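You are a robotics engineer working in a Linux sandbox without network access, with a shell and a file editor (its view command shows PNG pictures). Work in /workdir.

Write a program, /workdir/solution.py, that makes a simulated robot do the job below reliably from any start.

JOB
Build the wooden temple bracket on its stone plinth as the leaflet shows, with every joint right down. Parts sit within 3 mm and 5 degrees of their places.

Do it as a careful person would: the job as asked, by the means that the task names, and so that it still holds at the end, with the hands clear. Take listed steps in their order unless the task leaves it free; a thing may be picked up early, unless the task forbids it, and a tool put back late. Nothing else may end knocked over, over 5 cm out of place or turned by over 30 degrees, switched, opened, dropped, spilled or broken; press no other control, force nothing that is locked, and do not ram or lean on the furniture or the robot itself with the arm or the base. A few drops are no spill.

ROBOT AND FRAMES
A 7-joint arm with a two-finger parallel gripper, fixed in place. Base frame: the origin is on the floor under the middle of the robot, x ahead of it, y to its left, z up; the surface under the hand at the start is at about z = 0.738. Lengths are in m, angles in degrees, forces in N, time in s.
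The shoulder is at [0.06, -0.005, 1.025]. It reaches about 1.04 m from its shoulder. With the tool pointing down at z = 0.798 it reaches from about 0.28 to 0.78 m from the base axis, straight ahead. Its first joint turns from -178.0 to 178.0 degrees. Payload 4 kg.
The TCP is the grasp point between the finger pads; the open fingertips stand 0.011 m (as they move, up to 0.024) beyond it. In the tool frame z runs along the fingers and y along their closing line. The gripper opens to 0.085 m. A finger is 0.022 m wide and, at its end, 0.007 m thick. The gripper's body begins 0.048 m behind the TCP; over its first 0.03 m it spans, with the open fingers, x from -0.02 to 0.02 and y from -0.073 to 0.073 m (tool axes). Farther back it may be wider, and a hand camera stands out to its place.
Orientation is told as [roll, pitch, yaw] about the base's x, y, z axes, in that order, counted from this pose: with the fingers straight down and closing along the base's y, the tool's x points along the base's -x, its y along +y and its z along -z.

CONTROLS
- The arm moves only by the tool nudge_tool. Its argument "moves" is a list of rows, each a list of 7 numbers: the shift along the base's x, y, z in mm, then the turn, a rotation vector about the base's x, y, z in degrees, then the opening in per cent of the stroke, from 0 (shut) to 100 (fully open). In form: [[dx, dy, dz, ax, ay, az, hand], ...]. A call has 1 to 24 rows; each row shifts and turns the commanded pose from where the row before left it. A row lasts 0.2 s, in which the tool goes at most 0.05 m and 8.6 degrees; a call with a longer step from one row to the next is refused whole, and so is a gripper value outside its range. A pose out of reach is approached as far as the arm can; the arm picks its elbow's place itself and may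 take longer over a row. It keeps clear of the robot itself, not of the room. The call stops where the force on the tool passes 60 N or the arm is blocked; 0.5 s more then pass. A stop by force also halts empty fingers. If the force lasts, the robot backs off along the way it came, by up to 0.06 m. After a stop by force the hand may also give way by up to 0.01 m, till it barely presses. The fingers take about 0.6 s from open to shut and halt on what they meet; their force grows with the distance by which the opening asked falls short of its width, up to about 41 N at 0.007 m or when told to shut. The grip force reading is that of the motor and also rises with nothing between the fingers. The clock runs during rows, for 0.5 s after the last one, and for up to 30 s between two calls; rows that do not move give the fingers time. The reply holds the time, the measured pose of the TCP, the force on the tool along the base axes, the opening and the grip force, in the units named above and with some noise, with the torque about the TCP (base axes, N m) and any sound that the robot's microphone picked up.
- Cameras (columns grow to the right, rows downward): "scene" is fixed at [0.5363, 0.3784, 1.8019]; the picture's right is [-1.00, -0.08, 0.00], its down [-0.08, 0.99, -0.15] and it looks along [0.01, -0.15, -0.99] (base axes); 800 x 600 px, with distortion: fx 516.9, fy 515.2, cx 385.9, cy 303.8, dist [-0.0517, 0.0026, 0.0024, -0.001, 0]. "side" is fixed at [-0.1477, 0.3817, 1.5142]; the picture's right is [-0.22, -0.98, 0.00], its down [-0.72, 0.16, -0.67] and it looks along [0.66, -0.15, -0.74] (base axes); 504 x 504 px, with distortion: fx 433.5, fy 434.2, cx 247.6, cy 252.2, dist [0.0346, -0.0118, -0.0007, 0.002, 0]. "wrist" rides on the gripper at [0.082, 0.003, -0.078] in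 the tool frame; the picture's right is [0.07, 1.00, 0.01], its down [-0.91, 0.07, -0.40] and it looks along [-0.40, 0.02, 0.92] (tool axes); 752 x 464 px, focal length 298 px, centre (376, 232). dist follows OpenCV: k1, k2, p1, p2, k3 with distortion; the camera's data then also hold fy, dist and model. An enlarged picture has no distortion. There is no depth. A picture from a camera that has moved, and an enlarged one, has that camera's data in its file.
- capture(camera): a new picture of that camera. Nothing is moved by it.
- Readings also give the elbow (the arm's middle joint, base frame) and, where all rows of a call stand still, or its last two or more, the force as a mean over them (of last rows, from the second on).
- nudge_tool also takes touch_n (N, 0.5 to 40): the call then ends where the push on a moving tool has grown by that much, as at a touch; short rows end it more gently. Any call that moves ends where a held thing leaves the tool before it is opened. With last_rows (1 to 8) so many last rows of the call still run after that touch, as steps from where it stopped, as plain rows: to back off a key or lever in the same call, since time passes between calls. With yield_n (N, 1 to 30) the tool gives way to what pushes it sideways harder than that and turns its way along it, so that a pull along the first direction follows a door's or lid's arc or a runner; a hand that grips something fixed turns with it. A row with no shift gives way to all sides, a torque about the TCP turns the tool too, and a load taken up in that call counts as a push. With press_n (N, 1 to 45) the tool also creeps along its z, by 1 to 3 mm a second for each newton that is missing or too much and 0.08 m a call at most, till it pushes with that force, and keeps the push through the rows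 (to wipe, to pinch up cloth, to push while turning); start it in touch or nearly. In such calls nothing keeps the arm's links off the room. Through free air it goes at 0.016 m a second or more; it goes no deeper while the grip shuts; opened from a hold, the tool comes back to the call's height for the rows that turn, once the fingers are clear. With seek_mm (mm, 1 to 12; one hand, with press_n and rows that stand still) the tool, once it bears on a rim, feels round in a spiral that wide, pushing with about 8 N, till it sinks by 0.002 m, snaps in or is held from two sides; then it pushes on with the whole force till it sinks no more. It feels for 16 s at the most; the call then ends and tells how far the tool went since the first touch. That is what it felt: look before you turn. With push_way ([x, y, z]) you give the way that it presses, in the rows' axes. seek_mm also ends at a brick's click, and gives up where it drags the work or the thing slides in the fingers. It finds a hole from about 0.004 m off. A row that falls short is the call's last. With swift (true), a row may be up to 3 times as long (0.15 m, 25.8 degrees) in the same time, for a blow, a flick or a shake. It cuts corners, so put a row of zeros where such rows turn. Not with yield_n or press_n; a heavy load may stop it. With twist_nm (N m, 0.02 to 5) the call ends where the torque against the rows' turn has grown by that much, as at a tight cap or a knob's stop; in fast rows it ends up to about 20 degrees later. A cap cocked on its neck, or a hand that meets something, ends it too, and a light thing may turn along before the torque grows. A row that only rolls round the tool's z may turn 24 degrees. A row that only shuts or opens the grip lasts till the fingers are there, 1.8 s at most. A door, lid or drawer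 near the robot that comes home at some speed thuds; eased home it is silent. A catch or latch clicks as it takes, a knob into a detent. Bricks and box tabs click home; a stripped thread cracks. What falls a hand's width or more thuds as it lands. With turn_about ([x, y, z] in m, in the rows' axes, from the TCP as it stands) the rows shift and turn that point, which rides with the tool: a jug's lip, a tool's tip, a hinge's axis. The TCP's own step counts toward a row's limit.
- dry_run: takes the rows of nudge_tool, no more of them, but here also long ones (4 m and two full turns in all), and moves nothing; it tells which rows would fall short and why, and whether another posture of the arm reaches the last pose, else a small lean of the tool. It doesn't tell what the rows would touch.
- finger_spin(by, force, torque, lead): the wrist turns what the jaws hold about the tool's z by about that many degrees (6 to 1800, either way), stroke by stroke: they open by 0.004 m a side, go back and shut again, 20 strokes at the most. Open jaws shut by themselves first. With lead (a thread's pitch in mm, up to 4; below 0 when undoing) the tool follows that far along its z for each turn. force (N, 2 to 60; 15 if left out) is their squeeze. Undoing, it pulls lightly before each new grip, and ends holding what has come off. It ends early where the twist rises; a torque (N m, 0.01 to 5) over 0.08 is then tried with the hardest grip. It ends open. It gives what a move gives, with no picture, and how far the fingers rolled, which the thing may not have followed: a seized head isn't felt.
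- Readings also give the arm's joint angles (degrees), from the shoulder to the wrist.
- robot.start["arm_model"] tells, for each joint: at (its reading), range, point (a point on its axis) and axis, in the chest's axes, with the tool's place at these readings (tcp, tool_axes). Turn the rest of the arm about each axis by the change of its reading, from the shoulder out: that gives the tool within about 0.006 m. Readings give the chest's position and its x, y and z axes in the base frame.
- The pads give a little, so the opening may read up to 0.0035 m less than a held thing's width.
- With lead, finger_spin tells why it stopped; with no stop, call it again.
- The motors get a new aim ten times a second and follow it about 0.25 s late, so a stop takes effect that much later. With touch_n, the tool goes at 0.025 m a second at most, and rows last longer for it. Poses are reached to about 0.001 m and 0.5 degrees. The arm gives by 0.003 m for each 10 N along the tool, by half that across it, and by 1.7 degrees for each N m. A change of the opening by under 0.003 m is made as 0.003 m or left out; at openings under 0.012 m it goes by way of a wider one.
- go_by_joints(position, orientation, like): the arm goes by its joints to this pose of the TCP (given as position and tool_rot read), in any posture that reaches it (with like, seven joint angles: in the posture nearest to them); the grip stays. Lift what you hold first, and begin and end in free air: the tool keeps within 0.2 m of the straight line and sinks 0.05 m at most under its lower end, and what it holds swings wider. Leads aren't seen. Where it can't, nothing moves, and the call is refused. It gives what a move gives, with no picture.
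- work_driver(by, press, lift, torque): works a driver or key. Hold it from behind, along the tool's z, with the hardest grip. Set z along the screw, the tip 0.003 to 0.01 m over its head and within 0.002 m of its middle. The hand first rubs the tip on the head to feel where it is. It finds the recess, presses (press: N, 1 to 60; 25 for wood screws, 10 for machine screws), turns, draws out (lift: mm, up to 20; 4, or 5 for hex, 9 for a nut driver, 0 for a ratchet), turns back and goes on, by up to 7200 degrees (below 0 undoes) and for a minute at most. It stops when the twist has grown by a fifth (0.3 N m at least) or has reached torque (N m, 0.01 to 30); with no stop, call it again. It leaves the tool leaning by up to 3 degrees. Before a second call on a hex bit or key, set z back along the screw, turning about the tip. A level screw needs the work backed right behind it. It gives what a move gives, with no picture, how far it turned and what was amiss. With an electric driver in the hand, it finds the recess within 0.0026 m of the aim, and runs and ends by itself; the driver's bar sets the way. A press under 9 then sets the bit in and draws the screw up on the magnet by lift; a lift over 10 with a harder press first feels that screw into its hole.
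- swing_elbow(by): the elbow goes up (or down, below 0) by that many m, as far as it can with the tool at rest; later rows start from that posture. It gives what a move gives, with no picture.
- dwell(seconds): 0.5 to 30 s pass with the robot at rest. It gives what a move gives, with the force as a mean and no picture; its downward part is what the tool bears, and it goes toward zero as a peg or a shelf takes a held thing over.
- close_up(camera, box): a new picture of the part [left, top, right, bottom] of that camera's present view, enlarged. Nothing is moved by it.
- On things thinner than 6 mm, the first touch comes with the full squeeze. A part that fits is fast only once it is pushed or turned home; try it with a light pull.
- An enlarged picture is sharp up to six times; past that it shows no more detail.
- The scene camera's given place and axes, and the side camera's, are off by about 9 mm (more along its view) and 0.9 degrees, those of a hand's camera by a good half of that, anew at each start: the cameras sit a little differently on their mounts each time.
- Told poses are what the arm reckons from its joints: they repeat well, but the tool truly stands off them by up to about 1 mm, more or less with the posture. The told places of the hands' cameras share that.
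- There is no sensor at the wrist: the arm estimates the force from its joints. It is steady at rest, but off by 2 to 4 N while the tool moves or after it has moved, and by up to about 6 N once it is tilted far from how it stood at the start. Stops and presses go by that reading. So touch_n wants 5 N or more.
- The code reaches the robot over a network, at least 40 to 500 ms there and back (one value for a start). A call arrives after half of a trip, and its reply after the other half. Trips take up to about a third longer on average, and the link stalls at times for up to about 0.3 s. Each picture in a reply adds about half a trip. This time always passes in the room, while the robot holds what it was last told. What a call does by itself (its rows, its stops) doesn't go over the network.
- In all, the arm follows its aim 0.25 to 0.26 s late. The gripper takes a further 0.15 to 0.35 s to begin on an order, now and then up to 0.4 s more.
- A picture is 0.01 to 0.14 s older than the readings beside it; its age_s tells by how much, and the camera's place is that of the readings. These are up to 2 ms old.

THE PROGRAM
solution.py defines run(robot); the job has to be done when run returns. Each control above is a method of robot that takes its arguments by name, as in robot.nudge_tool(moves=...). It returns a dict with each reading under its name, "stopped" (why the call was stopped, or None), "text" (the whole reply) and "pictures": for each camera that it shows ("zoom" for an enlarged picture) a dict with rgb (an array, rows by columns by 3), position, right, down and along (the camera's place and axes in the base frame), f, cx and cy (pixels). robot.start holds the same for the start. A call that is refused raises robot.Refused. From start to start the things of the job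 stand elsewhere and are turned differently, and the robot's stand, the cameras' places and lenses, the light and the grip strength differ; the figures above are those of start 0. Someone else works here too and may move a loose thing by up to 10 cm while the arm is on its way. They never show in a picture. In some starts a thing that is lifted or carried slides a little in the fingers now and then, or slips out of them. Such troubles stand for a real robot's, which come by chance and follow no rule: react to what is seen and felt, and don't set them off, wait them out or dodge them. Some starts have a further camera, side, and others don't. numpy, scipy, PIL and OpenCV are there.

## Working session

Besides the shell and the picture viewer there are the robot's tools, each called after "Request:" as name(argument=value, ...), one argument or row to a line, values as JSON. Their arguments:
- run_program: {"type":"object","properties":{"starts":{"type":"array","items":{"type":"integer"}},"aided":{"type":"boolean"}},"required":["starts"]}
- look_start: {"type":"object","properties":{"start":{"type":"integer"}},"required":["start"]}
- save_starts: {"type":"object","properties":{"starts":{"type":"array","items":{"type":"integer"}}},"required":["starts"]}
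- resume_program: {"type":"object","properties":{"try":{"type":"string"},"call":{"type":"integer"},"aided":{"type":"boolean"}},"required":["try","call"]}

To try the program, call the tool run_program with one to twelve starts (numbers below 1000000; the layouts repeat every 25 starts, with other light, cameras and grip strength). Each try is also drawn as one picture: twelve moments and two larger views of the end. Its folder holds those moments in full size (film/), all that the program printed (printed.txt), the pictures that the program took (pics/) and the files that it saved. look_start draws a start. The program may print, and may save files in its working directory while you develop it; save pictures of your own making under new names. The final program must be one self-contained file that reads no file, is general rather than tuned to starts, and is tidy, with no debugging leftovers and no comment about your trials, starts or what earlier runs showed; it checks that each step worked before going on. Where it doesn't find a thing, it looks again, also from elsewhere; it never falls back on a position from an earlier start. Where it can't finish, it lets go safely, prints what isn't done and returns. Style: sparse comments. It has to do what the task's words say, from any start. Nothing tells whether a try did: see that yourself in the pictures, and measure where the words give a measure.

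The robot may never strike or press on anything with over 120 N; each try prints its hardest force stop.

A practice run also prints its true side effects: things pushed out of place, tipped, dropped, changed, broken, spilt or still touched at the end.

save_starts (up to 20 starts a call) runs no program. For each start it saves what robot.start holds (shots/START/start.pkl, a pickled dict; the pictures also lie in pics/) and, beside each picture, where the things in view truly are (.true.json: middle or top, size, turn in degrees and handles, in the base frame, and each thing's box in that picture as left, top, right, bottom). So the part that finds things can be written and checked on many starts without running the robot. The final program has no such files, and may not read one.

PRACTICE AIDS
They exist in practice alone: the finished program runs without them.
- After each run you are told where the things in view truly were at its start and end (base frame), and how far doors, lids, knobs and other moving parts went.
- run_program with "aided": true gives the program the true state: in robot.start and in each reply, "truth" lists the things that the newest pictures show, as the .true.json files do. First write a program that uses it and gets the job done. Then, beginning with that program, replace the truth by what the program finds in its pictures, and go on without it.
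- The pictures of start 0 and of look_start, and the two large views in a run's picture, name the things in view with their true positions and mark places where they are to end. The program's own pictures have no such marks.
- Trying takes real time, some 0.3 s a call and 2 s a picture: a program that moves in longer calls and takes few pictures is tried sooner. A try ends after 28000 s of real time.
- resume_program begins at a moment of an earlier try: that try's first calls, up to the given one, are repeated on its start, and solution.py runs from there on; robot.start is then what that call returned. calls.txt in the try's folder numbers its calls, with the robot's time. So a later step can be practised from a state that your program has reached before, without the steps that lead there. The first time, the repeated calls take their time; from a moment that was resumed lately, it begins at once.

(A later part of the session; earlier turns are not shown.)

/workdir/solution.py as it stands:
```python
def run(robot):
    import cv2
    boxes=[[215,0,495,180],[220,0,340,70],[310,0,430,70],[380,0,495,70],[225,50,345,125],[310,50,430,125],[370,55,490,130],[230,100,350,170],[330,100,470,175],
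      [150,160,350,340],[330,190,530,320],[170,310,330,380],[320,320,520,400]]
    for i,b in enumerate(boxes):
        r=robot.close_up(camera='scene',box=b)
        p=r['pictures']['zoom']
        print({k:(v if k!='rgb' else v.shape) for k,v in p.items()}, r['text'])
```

View /tmp/z0.png

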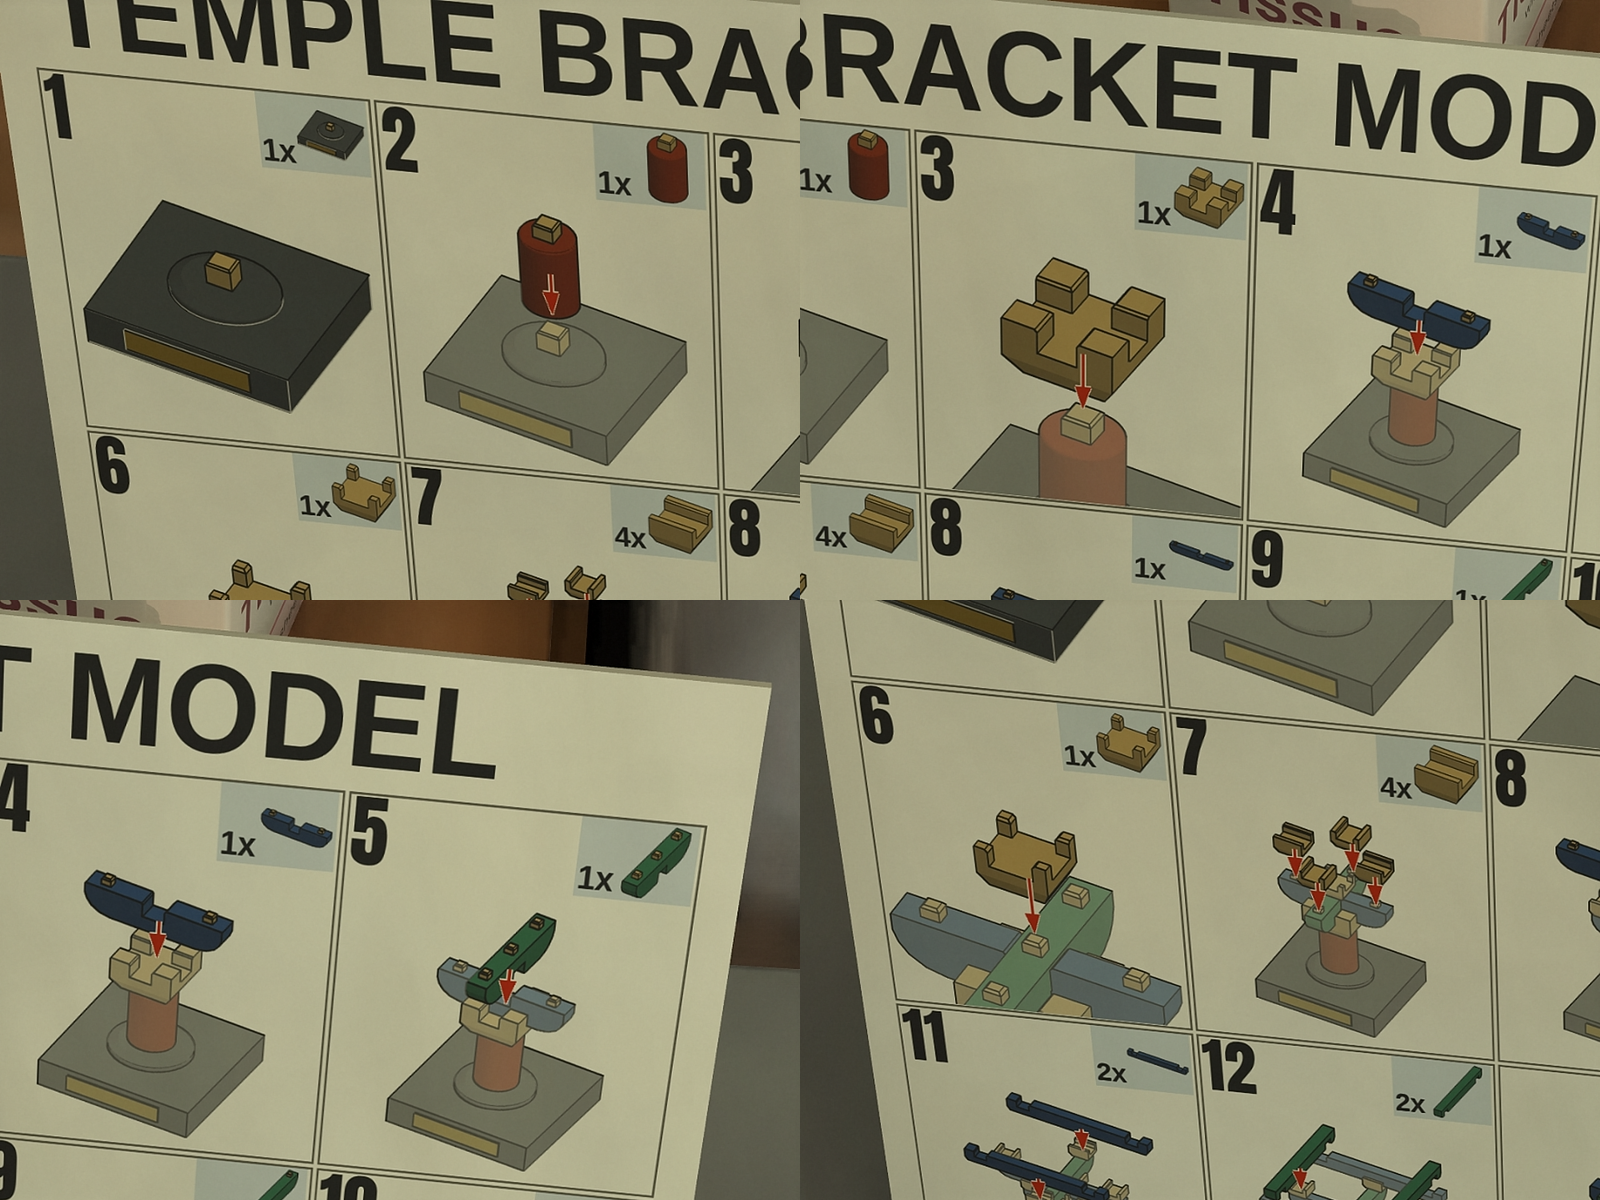

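View /tmp/z1.png

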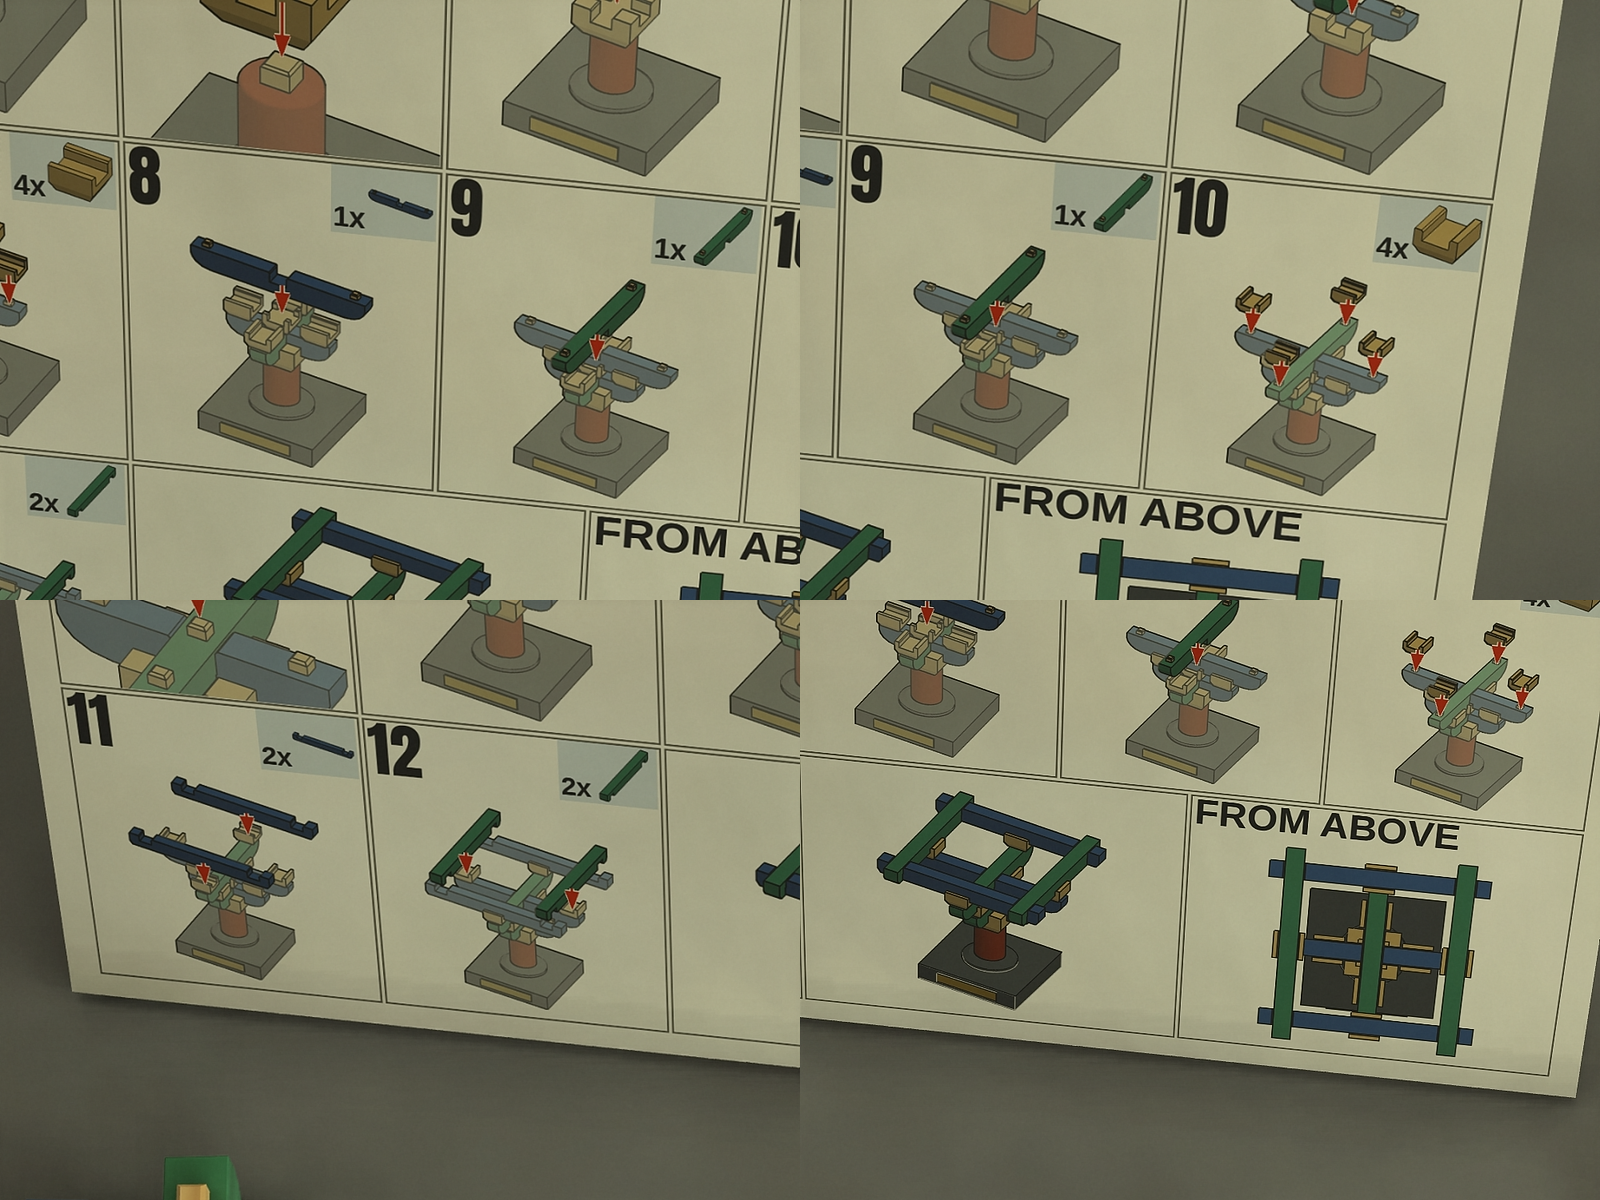

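View /tmp/z2.png

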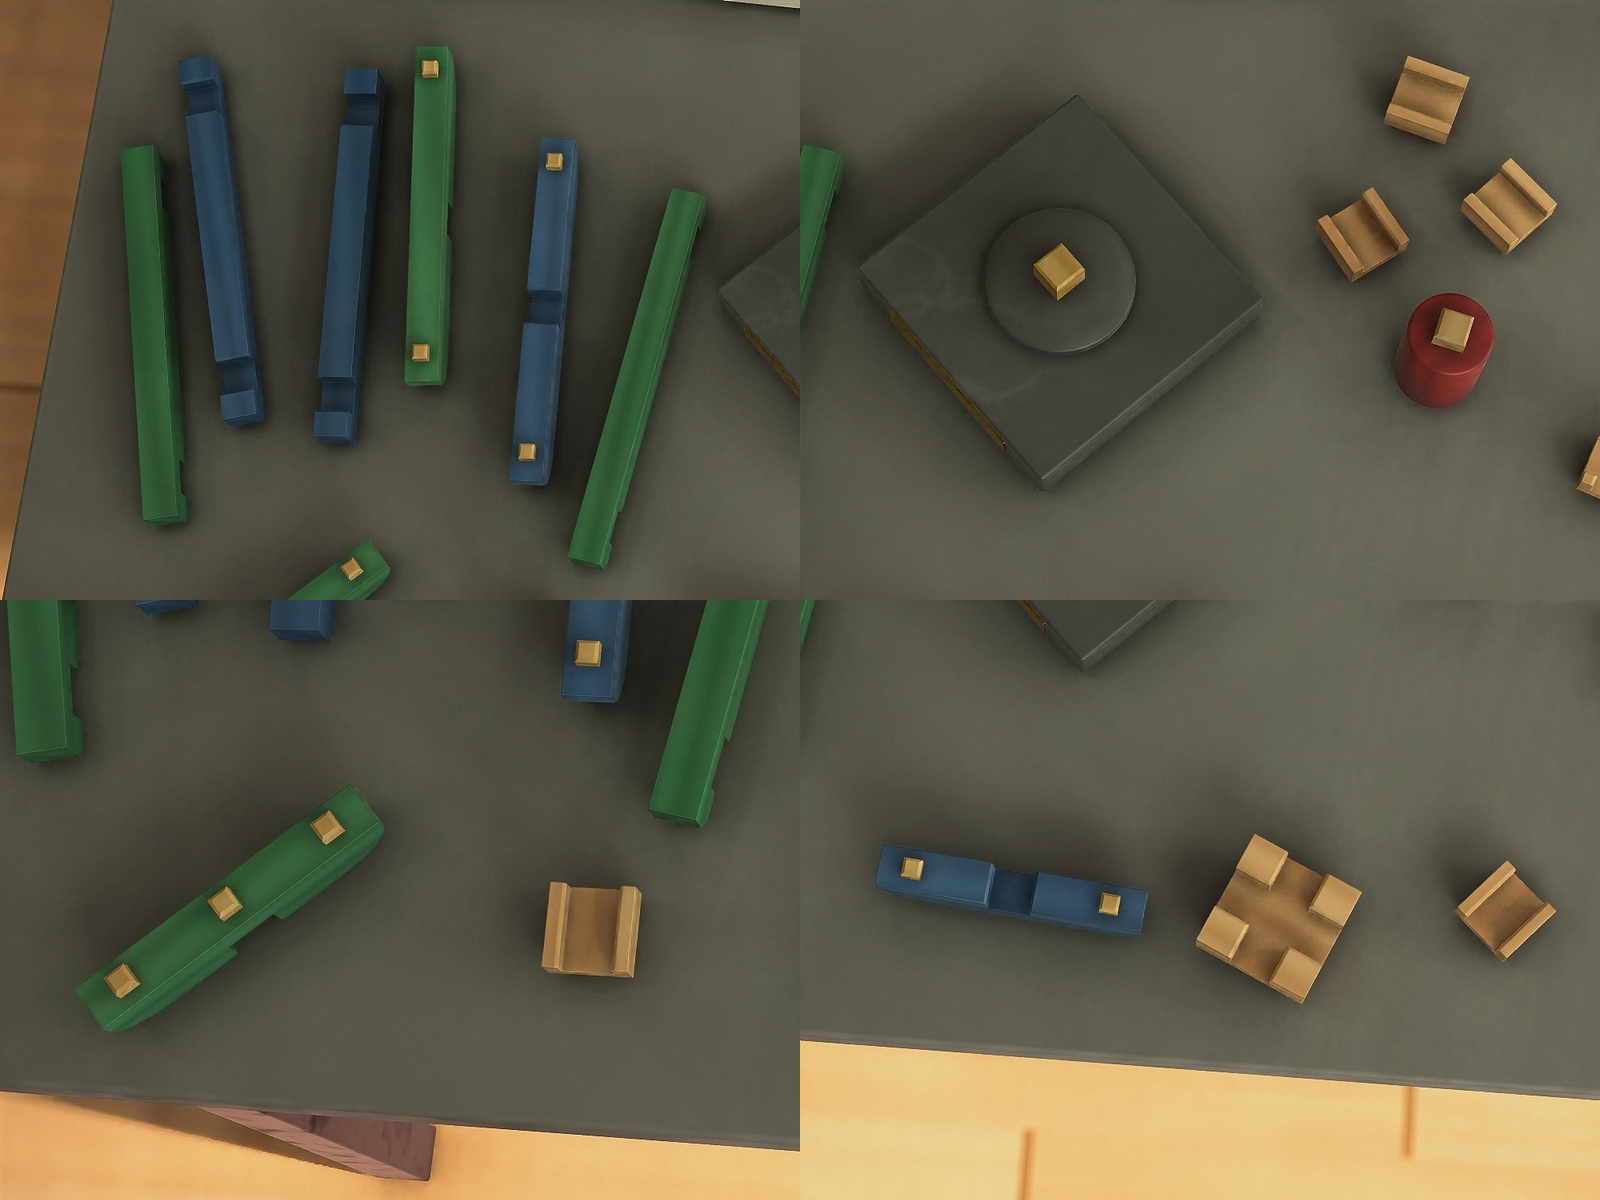

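```bash
cd /workdir
python3 -c "
import json,glob,pickle,numpy as np
np.set_printoptions(precision=3,suppress=True,linewidth=200)
for i in range(25):
    th={}
    for f in glob.glob(f'shots/{i}/pics/*.true.json'):
        for t in json.load(open(f))['things']:
            th[(t['name'],tuple(t['centre']))]=t
    s=pickle.load(open(f'shots/{i}/start.pkl','rb'))
    d={t['name']:t for t in th.values()}
    r=[np.hypot(*t['centre'][:2]) for t in th.values()]
    g=lambda n:[int(round(1000*x)) for x in d[n]['size']] if n in d else None
    print(i,len(th),len(d),'tilt',max(t['tilt'] for t in th.values()),'r %.2f %.2f'%(min(r),max(r)),d['stone plinth']['centre'],d['stone plinth']['yaw'],d['stone plinth']['foot_top_z'][0],*[g(n) for n in ['stone plinth','round column','large cross block','short blue arm','long green arm','grooved block']])
    print('     ',s['position'],s['tool_rot'],list(s['pictures']),s['pictures']['scene']['position'],s['pictures']['scene']['f'],s['pictures']['wrist']['f'],s['pictures']['wrist']['position']-s['position'],s['pictures']['wrist']['along'],s['chest position'])
"

```

```text
0 16 9 tilt 0 r 0.48 0.93 [0.566, 0.321, 0.762] 59.0 0.738 [126, 127, 47] [37, 37, 60] [50, 50, 29] [112, 17, 29] [188, 17, 29] [29, 29, 19]
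      [0.5052, 0.1972, 1.0098] [0.0, 0.0, 0.0] ['scene', 'wrist', 'side'] [0.536 0.378 1.802] 516.9 298.4 [-0.082  0.004  0.078] [ 0.398  0.018 -0.917] [-0.0, 0.0001, 1.0249]
1 16 9 tilt 0 r 0.39 0.72 [0.581, 0.052, 0.758] -119.0 0.734 [128, 130, 47] [38, 38, 61] [51, 51, 30] [115, 18, 30] [192, 18, 30] [30, 30, 20]
      [0.4276, 0.1456, 1.0337] [0.0, 0.0, 0.1] ['scene', 'wrist', 'side'] [0.33  0.101 1.813] 649.7 279.3 [-0.075 -0.004  0.077] [ 0.474  0.036 -0.88 ] [-0.0001, -0.0, 1.0249]
2 16 9 tilt 0 r 0.47 0.81 [0.512, 0.416, 0.757] -89.0 0.734 [127, 128, 47] [37, 37, 60] [51, 51, 29] [113, 18, 29] [189, 18, 29] [29, 29, 20]
      [0.4709, 0.003, 1.0097] [0.0, 0.0, 0.0] ['scene', 'wrist', 'side'] [0.303 0.132 1.801] 635.6 282.5 [-0.079  0.005  0.076] [ 0.45  -0.061 -0.891] [0.0, 0.0, 1.0248]
3 16 9 tilt 0 r 0.44 0.84 [0.56, 0.227, 0.773] -49.0 0.747 [140, 142, 52] [41, 41, 67] [56, 56, 32] [125, 19, 32] [209, 19, 32] [32, 32, 22]
      [0.5439, -0.0683, 1.0215] [-0.1, 0.0, 0.1] ['scene', 'wrist', 'side'] [0.545 0.002 1.809] 654.1 292.6 [-0.084 -0.001  0.078] [ 0.354  0.031 -0.935] [-0.0001, -0.0001, 1.0246]
4 16 9 tilt 0 r 0.51 0.85 [0.516, 0.271, 0.764] -161.0 0.739 [132, 133, 49] [39, 39, 63] [53, 53, 30] [118, 18, 30] [197, 18, 30] [30, 30, 20]
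      [0.3534, 0.2943, 0.9948] [0.0, 0.0, 0.0] ['scene', 'wrist', 'side'] [ 0.609 -0.009  1.753] 573.7 328.1 [-0.082  0.002  0.076] [ 0.358 -0.045 -0.933] [0.0, -0.0001, 1.0247]
5 16 9 tilt 0 r 0.41 0.80 [0.558, 0.377, 0.775] -14.0 0.749 [141, 142, 52] [41, 41, 67] [56, 56, 32] [125, 19, 32] [210, 19, 32] [32, 32, 22]
      [0.4811, -0.0965, 1.0418] [0.0, -0.2, 0.0] ['scene', 'wrist', 'side'] [0.26  0.233 1.834] 561.5 318.4 [-0.085 -0.001  0.079] [ 0.359 -0.011 -0.933] [-0.0001, -0.0002, 1.025]
6 16 9 tilt 0 r 0.41 0.93 [0.645, 0.318, 0.765] -49.0 0.741 [128, 130, 47] [38, 38, 61] [51, 51, 30] [115, 18, 30] [192, 18, 30] [30, 30, 20]
      [0.2969, 0.3055, 1.0863] [0.0, 0.0, 0.0] ['scene', 'wrist', 'side'] [ 0.277 -0.091  1.79 ] 723.9 282.3 [-0.082  0.005  0.076] [ 0.418 -0.026 -0.908] [0.0, 0.0, 1.0249]
7 16 9 tilt 0 r 0.43 0.89 [0.622, 0.314, 0.755] -18.0 0.732 [123, 125, 46] [36, 36, 59] [49, 49, 28] [110, 17, 28] [184, 17, 28] [28, 28, 19]
      [0.374, 0.2674, 1.0203] [-0.1, 0.0, 0.0] ['scene', 'wrist', 'side'] [ 0.407 -0.108  1.765] 625.6 283.6 [-0.076 -0.005  0.078] [ 0.429 -0.026 -0.903] [0.0001, 0.0001, 1.0247]
8 16 9 tilt 0 r 0.43 0.80 [0.571, 0.159, 0.762] -176.0 0.737 [136, 138, 50] [40, 40, 65] [55, 55, 31] [122, 19, 31] [203, 19, 31] [31, 31, 21]
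      [0.5425, 0.031, 1.0154] [0.0, 0.0, 0.0] ['scene', 'wrist', 'side'] [0.697 0.156 1.867] 647.7 287.5 [-0.082 -0.006  0.079] [ 0.413 -0.056 -0.909] [0.0001, -0.0001, 1.0248]
9 16 9 tilt 0 r 0.35 0.81 [0.432, 0.208, 0.762] 169.0 0.736 [141, 142, 52] [41, 41, 67] [56, 56, 32] [126, 19, 32] [210, 19, 32] [32, 32, 22]
      [0.1822, 0.4222, 1.0241] [0.0, 0.0, 0.0] ['scene', 'wrist', 'side'] [0.231 0.26  1.802] 775.8 277.4 [-0.077  0.     0.076] [ 0.378  0.019 -0.926] [0.0, -0.0001, 1.0248]
10 16 9 tilt 0 r 0.40 0.77 [0.538, 0.29, 0.757] 180.0 0.732 [135, 136, 50] [40, 40, 64] [54, 54, 31] [121, 19, 31] [202, 19, 31] [31, 31, 21]
      [0.1842, 0.4211, 0.9801] [0.1, -0.1, 0.0] ['scene', 'wrist', 'side'] [0.247 0.084 1.79 ] 687.3 279.5 [-0.081  0.005  0.08 ] [ 0.442  0.063 -0.895] [-0.0, 0.0001, 1.0247]
11 16 9 tilt 0 r 0.40 0.80 [0.605, 0.215, 0.765] -29.0 0.741 [130, 131, 48] [38, 38, 62] [52, 52, 30] [116, 18, 30] [194, 18, 30] [30, 30, 20]
      [0.2243, 0.401, 1.033] [0.0, 0.0, 0.0] ['scene', 'wrist', 'side'] [0.293 0.179 1.809] 571.7 296.4 [-0.075 -0.003  0.075] [ 0.42   0.053 -0.906] [-0.0001, -0.0001, 1.0247]
12 16 9 tilt 0 r 0.50 0.86 [0.569, 0.363, 0.769] 151.0 0.744 [137, 138, 50] [40, 40, 65] [55, 55, 32] [122, 19, 32] [204, 19, 32] [32, 32, 21]
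      [0.5418, 0.0434, 1.0069] [0.0, 0.0, -0.1] ['scene', 'wrist', 'side'] [0.172 0.279 1.83 ] 588.1 339.1 [-0.086  0.     0.081] [ 0.499 -0.023 -0.866] [-0.0, 0.0, 1.0247]
13 16 9 tilt 0 r 0.46 0.92 [0.553, 0.311, 0.76] 58.0 0.735 [137, 138, 51] [40, 40, 65] [55, 55, 32] [122, 19, 32] [204, 19, 32] [32, 32, 21]
      [0.4425, 0.3156, 0.9881] [0.0, 0.0, 0.0] ['scene', 'wrist', 'side'] [0.433 0.117 1.864] 771.9 289.8 [-0.083  0.007  0.075] [ 0.418  0.022 -0.908] [0.0001, 0.0002, 1.0249]
14 16 9 tilt 0 r 0.43 0.89 [0.512, 0.301, 0.761] -37.0 0.736 [137, 138, 51] [40, 40, 65] [55, 55, 32] [122, 19, 32] [204, 19, 32] [32, 32, 21]
      [0.4562, 0.0567, 1.0842] [0.0, 0.0, -0.1] ['scene', 'wrist', 'side'] [0.116 0.413 1.793] 500.7 300.7 [-0.079  0.004  0.08 ] [ 0.424 -0.055 -0.904] [-0.0001, -0.0, 1.0249]
15 16 9 tilt 0 r 0.40 0.86 [0.481, 0.308, 0.761] -31.0 0.738 [128, 129, 47] [37, 37, 61] [51, 51, 29] [114, 18, 29] [191, 18, 29] [29, 29, 20]
      [0.4847, 0.0716, 1.0576] [0.0, 0.0, 0.0] ['scene', 'wrist', 'side'] [ 0.29  -0.023  2.159] 741.6 324.1 [-0.077 -0.001  0.075] [ 0.361 -0.062 -0.93 ] [-0.0001, -0.0001, 1.0248]
16 16 9 tilt 0 r 0.39 0.87 [0.61, 0.301, 0.762] -48.0 0.737 [137, 139, 51] [40, 40, 66] [55, 55, 32] [123, 19, 32] [205, 19, 32] [32, 32, 21]
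      [0.4953, 0.199, 1.0007] [0.0, 0.0, 0.0] ['scene', 'wrist', 'side'] [ 0.57  -0.211  1.751] 595.2 335.7 [-0.079  0.     0.079] [ 0.504 -0.001 -0.864] [-0.0, -0.0, 1.0248]
17 16 9 tilt 0 r 0.42 0.77 [0.5, 0.333, 0.771] -107.0 0.745 [136, 137, 50] [40, 40, 65] [54, 54, 31] [121, 19, 31] [203, 19, 31] [31, 31, 21]
      [0.1673, 0.4049, 1.0489] [0.0, 0.0, 0.0] ['scene', 'wrist', 'side'] [ 0.302 -0.078  2.156] 756.5 305.2 [-0.08   0.003  0.08 ] [ 0.375 -0.059 -0.925] [-0.0001, 0.0, 1.0247]
18 16 9 tilt 0 r 0.40 0.78 [0.51, 0.261, 0.772] 139.0 0.749 [122, 123, 45] [36, 36, 58] [49, 49, 28] [109, 17, 28] [182, 17, 28] [28, 28, 19]
      [0.3995, 0.3089, 0.9948] [0.0, 0.0, 0.0] ['scene', 'wrist', 'side'] [0.154 0.043 2.185] 756.5 270.2 [-0.082 -0.001  0.079] [ 0.376 -0.04  -0.926] [-0.0001, 0.0001, 1.0246]
19 16 9 tilt 0 r 0.38 0.81 [0.55, 0.025, 0.757] -89.0 0.732 [138, 139, 51] [40, 40, 66] [55, 55, 32] [123, 19, 32] [205, 19, 32] [32, 32, 21]
      [0.4228, 0.1802, 1.0215] [0.0, 0.0, 0.0] ['scene', 'wrist', 'side'] [ 0.209 -0.209  1.755] 599.9 270.3 [-0.078 -0.003  0.079] [ 0.358  0.043 -0.933] [-0.0, 0.0001, 1.0248]
20 16 9 tilt 0 r 0.42 0.77 [0.52, 0.234, 0.769] -54.0 0.744 [135, 137, 50] [40, 40, 65] [54, 54, 31] [121, 19, 31] [202, 19, 31] [31, 31, 21]
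      [0.1551, 0.4756, 0.9913] [0.0, 0.0, 0.0] ['scene', 'wrist', 'side'] [ 0.429 -0.009  1.803] 525.3 320.8 [-0.084  0.002  0.08 ] [ 0.363  0.038 -0.931] [0.0001, -0.0, 1.0248]
21 16 9 tilt 0 r 0.44 0.86 [0.536, 0.284, 0.759] -55.0 0.736 [120, 121, 44] [35, 35, 57] [48, 48, 28] [107, 17, 28] [179, 17, 28] [28, 28, 18]
      [0.5366, 0.0862, 1.0102] [0.0, -0.1, 0.1] ['scene', 'wrist', 'side'] [0.23  0.094 1.826] 694.8 274.5 [-0.083 -0.001  0.077] [ 0.466 -0.009 -0.885] [0.0001, -0.0001, 1.0248]
22 16 9 tilt 0 r 0.43 0.81 [0.405, 0.269, 0.77] -96.0 0.747 [126, 127, 46] [37, 37, 60] [50, 50, 29] [112, 17, 29] [188, 17, 29] [29, 29, 19]
      [0.1376, 0.4432, 1.0476] [0.1, 0.0, -0.1] ['scene', 'wrist', 'side'] [ 0.493 -0.027  1.753] 619.8 304.5 [-0.08  -0.005  0.081] [ 0.494  0.032 -0.869] [-0.0001, 0.0002, 1.0248]
23 16 9 tilt 0 r 0.43 0.87 [0.508, 0.311, 0.767] 44.0 0.745 [122, 123, 45] [36, 36, 58] [49, 49, 28] [109, 17, 28] [181, 17, 28] [28, 28, 19]
      [0.2646, 0.3761, 0.9924] [0.1, 0.0, 0.0] ['scene', 'wrist', 'side'] [ 0.327 -0.172  2.139] 764.0 295.5 [-0.077 -0.005  0.077] [ 0.465  0.004 -0.886] [0.0, 0.0002, 1.0248]
24 16 9 tilt 0 r 0.48 0.84 [0.501, 0.373, 0.77] -128.0 0.744 [141, 142, 52] [41, 41, 67] [56, 56, 32] [126, 19, 32] [210, 19, 32] [32, 32, 22]
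      [0.2128, 0.4074, 1.0546] [0.0, 0.0, 0.0] ['scene', 'wrist', 'side'] [0.524 0.002 1.783] 558.8 311.3 [-0.075 -0.005  0.076] [ 0.496  0.052 -0.867] [0.0, 0.0001, 1.0248]
```

View /workdir/runs/003_start2/film.png

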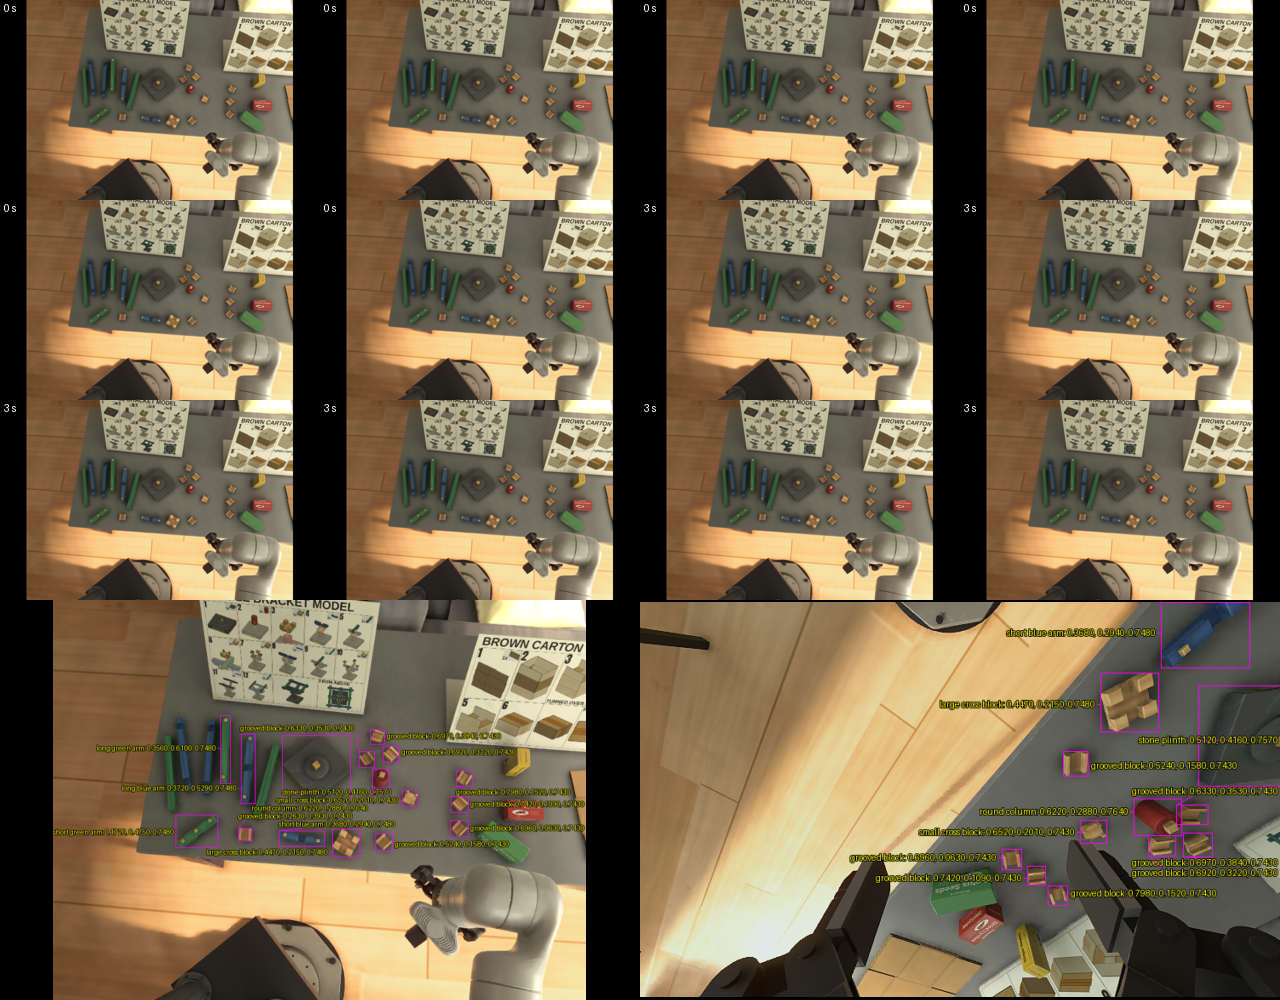

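```bash
cd /workdir; mkdir -p dev; cat > dev/base0.py <<'EOF'
import numpy as np, time, os, pickle
from scipy.spatial.transform import Rotation as Rot
R0=np.diag([-1.,1,-1])
def rz(a): return Rot.from_euler('z',a,degrees=True).as_matrix()
def ry(a): return Rot.from_euler('y',a,degrees=True).as_matrix()
def rx(a): return Rot.from_euler('x',a,degrees=True).as_matrix()
class A:
    def __init__(s,robot):
        s.r=robot; s.take(robot.start); s.hand=min(100,robot.start['opening']/0.085*100)
    def take(s,r):
        s.last=r; s.p=np.array(r['position']); s.R=Rot.from_euler('xyz',r['tool_rot'],degrees=True).as_matrix()@R0
    def go(s,p=None,R=None,hand=None,step=45,still=0,say=True,**kw):
        p=s.p if p is None else np.array(p); R=s.R if R is None else R
        if hand is not None: s.hand=hand
        d=(p-s.p)*1000; w=Rot.from_matrix(R@s.R.T).as_rotvec(degrees=True)
        n=int(max(1,np.ceil(np.linalg.norm(d)/step),np.ceil(np.linalg.norm(w)/8.4)))
        rows=[[*(d/n),*(w/n),s.hand]]*n+[[0]*6+[s.hand]]*still
        t=time.time()
        for i in range(0,len(rows),24):
            r=s.r.nudge_tool(moves=[[float(x) for x in q] for q in rows[i:i+24]],**kw); s.take(r)
            if r['stopped']: break
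        if say: print('go t=%.1f'%r['time_s'],'rt %.2f'%(time.time()-t),np.round(s.p,4),'err',np.round((s.p-p)*1000,1),np.round(Rot.from_matrix(s.R@R.T).as_rotvec(degrees=True),2),'F',r['ft_force'],'op',r['opening'],r['grip_force'],r['joint angles'],r['stopped'],list(r['pictures']))
        return r
    def zoom(s,X,rad):
        c=s.r.start['pictures']['wrist']
        Rs=Rot.from_euler('xyz',s.r.start['tool_rot'],degrees=True).as_matrix()@R0
        Rc=s.R@Rs.T@np.array([c['right'],c['down'],c['along']]).T; pc=s.p+s.R@Rs.T@(c['position']-s.r.start['position'])
        q=Rc.T@(np.array(X)-pc); u=c['cx']+c['f']*q[0]/q[2]; v=c['cy']+c['f']*q[1]/q[2]; h=c['f']*rad/q[2]
        t=time.time()
        r=s.r.close_up(camera='wrist',box=[int(max(0,u-h*1.3)),int(max(0,v-h)),int(min(752,u+h*1.3)),int(min(464,v+h))])
        print('zoom rt %.2f'%(time.time()-t),u,v,h,r['text'],{k:(v if k!='rgb' else v.shape) for k,v in r['pictures']['zoom'].items()},list(r))
        return r
EOF
cp dev/base0.py solution.py; cat >> solution.py <<'EOF'
def run(robot):
    print(os.getcwd(), os.listdir('.'))
    a=A(robot)
    T={t['name']:t for t in robot.start['truth']}
    print(len(robot.start['truth']),robot.start['truth'][0])
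    P=np.array(T['stone plinth']['centre'])
    for yaw in [0,-90,-180,-270]:
        r=a.go(P+[0,0,0.11],rz(yaw)@R0)
        if yaw==0: print(r['text'])
        a.go(P+[0,0,0.11],rz(yaw)@R0)
        r=robot.dwell(seconds=1); print(r['position'],r['tool_rot'])
        r=robot.nudge_tool(moves=[[0,0,0,0,0,0,100]]); print(r['position'],r['tool_rot'])
        t=time.time(); r=robot.capture(camera='wrist'); print(time.time()-t, r['text'], [t['name'] for t in r['truth']])
        a.zoom(P,0.07)
    print(robot.dry_run(moves=[[400,0,0,0,0,0,100]]))
EOF
```

```text
(no output)
```

Request:
run_program(
  starts=[11],
  aided=true,
)

```text
start 11: the program ran to its end; ended at 25 s after 25 calls; force stops 0; side effects: none; picture: runs/004_start11/film.png
truly, at the start (base frame, m): stone plinth middle [0.605, 0.215, 0.765], turned -29.0 degrees; round column middle [0.696, -0.146, 0.772], turned 66.0 degrees; large cross block middle [0.517, 0.121, 0.756], turned 80.0 degrees; short blue arm middle [0.263, 0.557, 0.756], turned -134.0 degrees; short green arm middle [0.16, 0.39, 0.756], turned 131.0 degrees; grooved block middle [0.796, 0.036, 0.751], turned -117.0 degrees; grooved block middle [0.31, 0.254, 0.751], turned -73.0 degrees; grooved block middle [0.714, -0.013, 0.751], turned -42.0 degrees; grooved block middle [0.578, 0.064, 0.751], turned -115.0 degrees; small cross block middle [0.663, 0.025, 0.751], turned -103.0 degrees; long blue arm middle [0.529, 0.308, 0.756], turned 57.0 degrees; long green arm middle [0.409, 0.417, 0.756], turned 50.0 degrees; grooved block middle [0.791, -0.032, 0.751], turned -10.0 degrees; grooved block middle [0.473, 0.011, 0.751], turned -99.0 degrees; grooved block middle [0.63, -0.052, 0.751], turned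 -103.0 degrees; grooved block middle [0.412, 0.073, 0.751], turned 4.0 degrees
truly, at the end (base frame, m): stone plinth middle [0.605, 0.215, 0.765], turned -29.0 degrees; round column middle [0.696, -0.146, 0.772], turned 66.0 degrees; large cross block middle [0.517, 0.121, 0.756], turned 80.0 degrees; short blue arm middle [0.263, 0.557, 0.756], turned -134.0 degrees; short green arm middle [0.16, 0.39, 0.756], turned 131.0 degrees; grooved block middle [0.796, 0.036, 0.751], turned -117.0 degrees; grooved block middle [0.31, 0.254, 0.751], turned -73.0 degrees; grooved block middle [0.714, -0.013, 0.751], turned -42.0 degrees; grooved block middle [0.578, 0.064, 0.751], turned -115.0 degrees; small cross block middle [0.663, 0.025, 0.751], turned -103.0 degrees; long blue arm middle [0.529, 0.308, 0.756], turned 57.0 degrees; long green arm middle [0.409, 0.417, 0.756], turned 50.0 degrees; grooved block middle [0.791, -0.032, 0.751], turned -10.0 degrees; grooved block middle [0.473, 0.011, 0.751], turned -99.0 degrees; grooved block middle [0.63, -0.052, 0.751], turned -103.0 degrees; grooved block middle [0.412, 0.073, 0.751], turned 4.0 degrees
ould fall short': 'row 1 (row 1: joint 4 at its end (1 is at the shoulder); short by 0.26 m and 0.0 degrees; no clear posture reaches the last pose from here)', 'truth': [{'name': 'stone plinth', 'centre': [0.605, 0.215, 0.765], 'size': [0.13, 0.131, 0.048], 'yaw': -29.0, 'tilt': 0, 'foot_top_z': [0.741, 0.789]}, {'name': 'round column', 'centre': [0.696, -0.146, 0.772], 'size': [0.038, 0.038, 0.062], 'yaw': 66.0, 'tilt': 0, 'foot_top_z': [0.741, 0.803]}, {'name': 'large cross block', 'centre': [0.517, 0.121, 0.756], 'size': [0.052, 0.052, 0.03], 'yaw': 80.0, 'tilt': 0, 'foot_top_z': [0.741, 0.771]}, {'name': 'short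 blue arm', 'centre': [0.263, 0.557, 0.756], 'size': [0.116, 0.018, 0.03], 'yaw': -134.0, 'tilt': 0, 'foot_top_z': [0.741, 0.771]}, {'name': 'short green arm', 'centre': [0.16, 0.39, 0.756], 'size': [0.116, 0.018, 0.03], 'yaw': 131.0, 'tilt': 0, 'foot_top_z': [0.741, 0.771]}, {'name': 'grooved block', 'centre': [0.796, 0.036, 0.751], 'size': [0.03, 0.03, 0.02], 'yaw': -117.0, 'tilt': 0, 'foot_top_z': [0.741, 0.761]}, {'name': 'grooved block', 'centre': [0.31, 0.254, 0.751], 'size': [0.03, 0.03, 0.02], 'yaw': -73.0, 'tilt': 0, 'foot_top_z': [0.741, 0.761]}, {'name': 'grooved block', 'centre': [0.714, -0.013, 0.751], 'size': [0.03, 0.03, 0.02], 'yaw': -42.0, 'tilt': 0, 'foot_top_z': [0.741, 0.761]}, {'name': 'grooved block', 'centre': [0.578, 0.064, 0.751], 'size': [0.03, 0.03, 0.02], 'yaw': -115.0, 'tilt': 0, 'foot_top_z': [0.741, 0.761]}, {'name': 'small cross block', 'centre': [0.663, 0.025, 0.751], 'size': [0.03, 0.03, 0.02], 'yaw': -103.0, 'tilt': 0, 'foot_top_z': [0.741, 0.761]}, {'name': 'long blue arm', 'centre': [0.529, 0.308, 0.756], 'size': [0.194, 0.018, 0.03], 'yaw': 57.0, 'tilt': 0, 'foot_top_z': [0.741, 0.771]}, {'name': 'long green arm', 'centre': [0.409, 0.417, 0.756], 'size': [0.194, 0.018, 0.03], 'yaw': 50.0, 'tilt': 0, 'foot_top_z': [0.741, 0.771]}, {'name': 'grooved block', 'centre': [0.791, -0.032, 0.751], 'size': [0.03, 0.03, 0.02], 'yaw': -10.0, 'tilt': 0, 'foot_top_z': [0.741, 0.761]}, {'name': 'grooved block', 'centre': [0.473, 0.011, 0.751], 'size': [0.03, 0.03, 0.02], 'yaw': -99.0, 'tilt': 0, 'foot_top_z': [0.741, 0.761]}, {'name': 'grooved block', 'centre': [0.63, -0.052, 0.751], 'size': [0.03, 0.03, 0.02], 'yaw': -103.0, 'tilt': 0, 'foot_top_z': [0.741, 0.761]}, {'name': 'grooved block', 'centre': [0.412, 0.073, 0.751], 'size': [0.03, 0.03, 0.02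], 'yaw': 4.0, 'tilt': 0, 'foot_top_z': [0.741, 0.761]}], 'pictures': {}}
```

```bash
cd /workdir; cut -c1-700 runs/004_start11/printed.txt | head -60; ls runs/004_start11/pics; head -5 runs/004_start11/calls.txt | cut -c1-300
```

```text
/workdir/runs/004_start11 ['.link', 'solution.py', 'printed.txt', 'pics']
16 {'name': 'stone plinth', 'centre': [0.605, 0.215, 0.765], 'size': [0.13, 0.131, 0.048], 'yaw': -29.0, 'tilt': 0, 'foot_top_z': [0.741, 0.789]}
go t=2.8 rt 1.02 [0.6055 0.2152 0.8745] err [ 0.5  0.2 -0.5] [ 0.1  0.3 -0. ] F [0.8, 0.4, 0.4] op 0.0851 0.1 [23.4, 46.0, 4.3, 69.1, -3.6, 65.2, 161.1] None []
time_s: 2.8
position: [0.6055, 0.2152, 0.8745]
tool_rot: [0.1, 0.3, 0.0]
ft_force: [0.8, 0.4, 0.4]
wrist_torque: [-0.02, 0.12, 0.17]
opening: 0.0851
grip_force: 0.1
joint angles: [23.4, 46.0, 4.3, 69.1, -3.6, 65.2, 161.1]
elbow: [0.3401, 0.115, 1.3169]
joints allow a turn about the tool's z of: [360.0, -50.0]
chest position: [-0.0001, -0.0001, 1.0247]
chest axes: [[1.0, 0.0, 0.0], [0.0, 1.0, 0.0], [0.0, 0.0, 1.0]]
go t=3.6 rt 0.31 [0.6044 0.2153 0.8759] err [-0.6  0.3  0.9] [ 0.  -0.5  0.1] F [1.0, 0.5, -0.5] op 0.0851 0.0 [24.7, 45.2, 6.1, 70.4, -4.6, 64.1, 161.7] None []
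[0.6041, 0.2152, 0.8756] [0.0, -0.4, 0.0]
[0.6041, 0.2152, 0.8757] [0.0, -0.4, 0.0]
0.4632437229156494 taken ['stone plinth', 'round column', 'large cross block', 'short blue arm', 'short green arm', 'grooved block', 'grooved block', 'grooved block', 'grooved block', 'small cross block', 'long blue arm', 'long green arm', 'grooved block', 'grooved block', 'grooved block', 'grooved block']
zoom rt 0.45 365.4127346379715 214.69124216549238 103.88478405887528 2.23 times; it has an f, cx and cy of its own {'position': array([0.5286, 0.2122, 0.9501]), 'right': array([-0.1124,  0.9937,  0.0048]), 'down': array([0.8969, 0.0994, 0.4311]), 'along': array([ 0.4278,  0.0528, -0.9023]), 'f': 661.3, 'cx': 400.5, 'cy': 272.2, 'age_s': 0.048, 'rgb': (464, 752, 3)} ['stopped', 'text', '2.23 times; it has an f, cx and cy of its own', 'truth', 'pictures']
go t=8.8 rt 1.02 [0.6055 0.215  0.8741] err [ 0.5  0.  -0.9] [0.3 0.2 0. ] F [1.2, 0.0, 0.1] op 0.0851 0.0 [34.9, 47.6, 27.7, 70.0, -22.2, 67.6, 83.5] None []
go t=9.7 rt 0.33 [0.6049 0.2147 0.8741] err [-0.1 -0.3 -0.9] [ 0.2 -0.2 -0.1] F [1.4, -0.5, -1.4] op 0.0851 0.0 [35.2, 47.2, 27.8, 70.8, -22.0, 66.8, 83.4] None []
[0.605, 0.2149, 0.8746] [0.3, 0.2, -90.1]
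[0.605, 0.2149, 0.8747] [0.3, 0.2, -90.1]
0.49016880989074707 taken ['stone plinth', 'round column', 'large cross block', 'short blue arm', 'short green arm', 'grooved block', 'grooved block', 'grooved block', 'grooved block', 'small cross block', 'long blue arm', 'long green arm', 'grooved block', 'grooved block', 'grooved block', 'grooved block']
zoom rt 0.44 365.3056438161165 216.3127399111421 104.64017424594498 2.22 times; it has an f, cx and cy of its own {'position': array([0.602 , 0.2895, 0.95  ]), 'right': array([0.9938, 0.1105, 0.0117]), 'down': array([ 0.0953, -0.9021,  0.4209]), 'along': array([ 0.057 , -0.4171, -0.907 ]), 'f': 658.1, 'cx': 400.4, 'cy': 268.6, 'age_s': 0.044, 'rgb': (464, 752, 3)} ['stopped', 'text', '2.22 times; it has an f, cx and cy of its own', 'truth', 'pictures']
go t=15.0 rt 1.00 [0.6048 0.2152 0.8754] err [-0.2  0.2  0.4] [ 0.1  0.2 -0.2] F [0.8, -0.2, 0.5] op 0.0851 0.1 [43.8, 51.9, 47.8, 70.6, -37.7, 73.1, 3.0] None []
go t=15.8 rt 0.30 [0.6047 0.2151 0.8755] err [-0.3  0.1  0.5] [0.1 0.2 0.4] F [0.7, -0.4, 1.5] op 0.0851 0.0 [43.7, 51.8, 47.7, 70.6, -37.6, 73.1, 3.6] None []
[0.6047, 0.215, 0.8755] [-0.1, -0.2, -179.6]
[0.6047, 0.215, 0.8755] [-0.1, -0.2, -179.6]
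0.5535726547241211 taken ['stone plinth', 'round column', 'large cross block', 'short blue arm', 'short green arm', 'grooved block', 'grooved block', 'grooved block', 'grooved block', 'small cross block', 'long blue arm', 'long green arm', 'grooved block', 'grooved block', 'grooved block', 'grooved block']
zoom rt 0.48 366.32517517589974 214.56831240394172 104.12813136741156 2.23 times; it has an f, cx and cy of its own {'position': array([0.6794, 0.218 , 0.9505]), 'right': array([ 0.1184, -0.993 ,  0.0031]), 'down': array([-0.8984, -0.1058,  0.4262]), 'along': array([-0.4229, -0.0532, -0.9046]), 'f': 661.3, 'cx': 399.4, 'cy': 272.2, 'age_s': 0.02, 'rgb': (464, 752, 3)} ['stopped', 'text', '2.23 times; it has an f, cx and cy of its own', 'truth', 'pictures']
go t=21.1 rt 1.03 [0.605  0.2148 0.8755] err [ 0.  -0.2  0.5] [-0.1 -0.2 -0.4] F [0.9, 0.1, 1.7] op 0.0851 0.0 [49.8, 58.0, 65.1, 71.3, -51.3, 80.1, -79.5] None []
go t=21.9 rt 0.31 [0.6052 0.2153 0.8753] err [0.2 0.3 0.3] [-0.   0.3  0.3] F [0.8, -0.1, 0.5] op 0.0851 0.0 [49.3, 58.2, 64.8, 70.5, -51.1, 80.7, -79.2] None []
[0.6051, 0.2153, 0.8752] [0.3, 0.0, 90.3]
[0.6051, 0.2153, 0.8752] [0.3, 0.0, 90.3]
0.5874803066253662 taken ['stone plinth', 'round column', 'large cross block', 'short blue arm', 'short green arm', 'grooved block', 'grooved block', 'grooved block', 'grooved block', 'small cross block', 'long blue arm', 'long green arm', 'grooved block', 'grooved block', 'grooved block', 'grooved block']
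zoom rt 0.47 365.26806864814046 215.10698946081195 104.15579650656467 2.22 times; it has an f, cx and cy of its own {'position': array([0.6085, 0.1405, 0.9503]), 'right': array([-0.9931, -0.1167,  0.0104]), 'down': array([-0.1013,  0.8998,  0.4243]), 'along': array([-0.0589,  0.4204, -0.9055]), 'f': 658.1, 'cx': 401.5, 'cy': 270.9, 'age_s': 0.025, 'rgb': (464, 752, 3)} ['stopped', 'text', '2.22 times; it has an f, cx and cy of its own', 'truth', 'pictures']
{'stopped': None, 'text': 'would fall short: row 1 (row 1: joint 4 at its end (1 is at the shoulder); short by 0.26 m and 0.0 degrees; no clear posture reaches the last pose from here)', 'would fall short': 'row 1 (row 1: joint 4 at its end (1 is at the shoulder); short by 0.26 m and 0.0 degrees; no clear posture reaches the last pose from here)', 'truth': [{'name': 'stone plinth', 'centre': [0.605, 0.215, 0.765], 'size': [0.13, 0.131, 0.048], 'yaw': -29.0, 'tilt': 0, 'foot_top_z': [0.741, 0.789]}, {'name': 'round column', 'centre': [0.696, -0.146, 0.772], 'size': [0.038, 0.038, 0.062], 'yaw': 66.0, 'tilt': 0, 'foot_top_z': [0.741, 0.803]}, {'name': 'large cross block', 'centre': [0.517, 0.1
000_scene.json
000_scene.png
000_side.json
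000_side.png
000_wrist.json
000_wrist.png
006_wrist.json
006_wrist.png
007_zoom.json
007_zoom.png
013_wrist.json
013_wrist.png
014_zoom.json
014_zoom.png
020_wrist.json
020_wrist.png
021_zoom.json
021_zoom.png
027_wrist.json
027_wrist.png
028_zoom.json
028_zoom.png
1 2.8 s nudge_tool
2 3.6 s nudge_tool
3 5.1 s dwell
4 5.9 s nudge_tool
5 6.0 s capture
```

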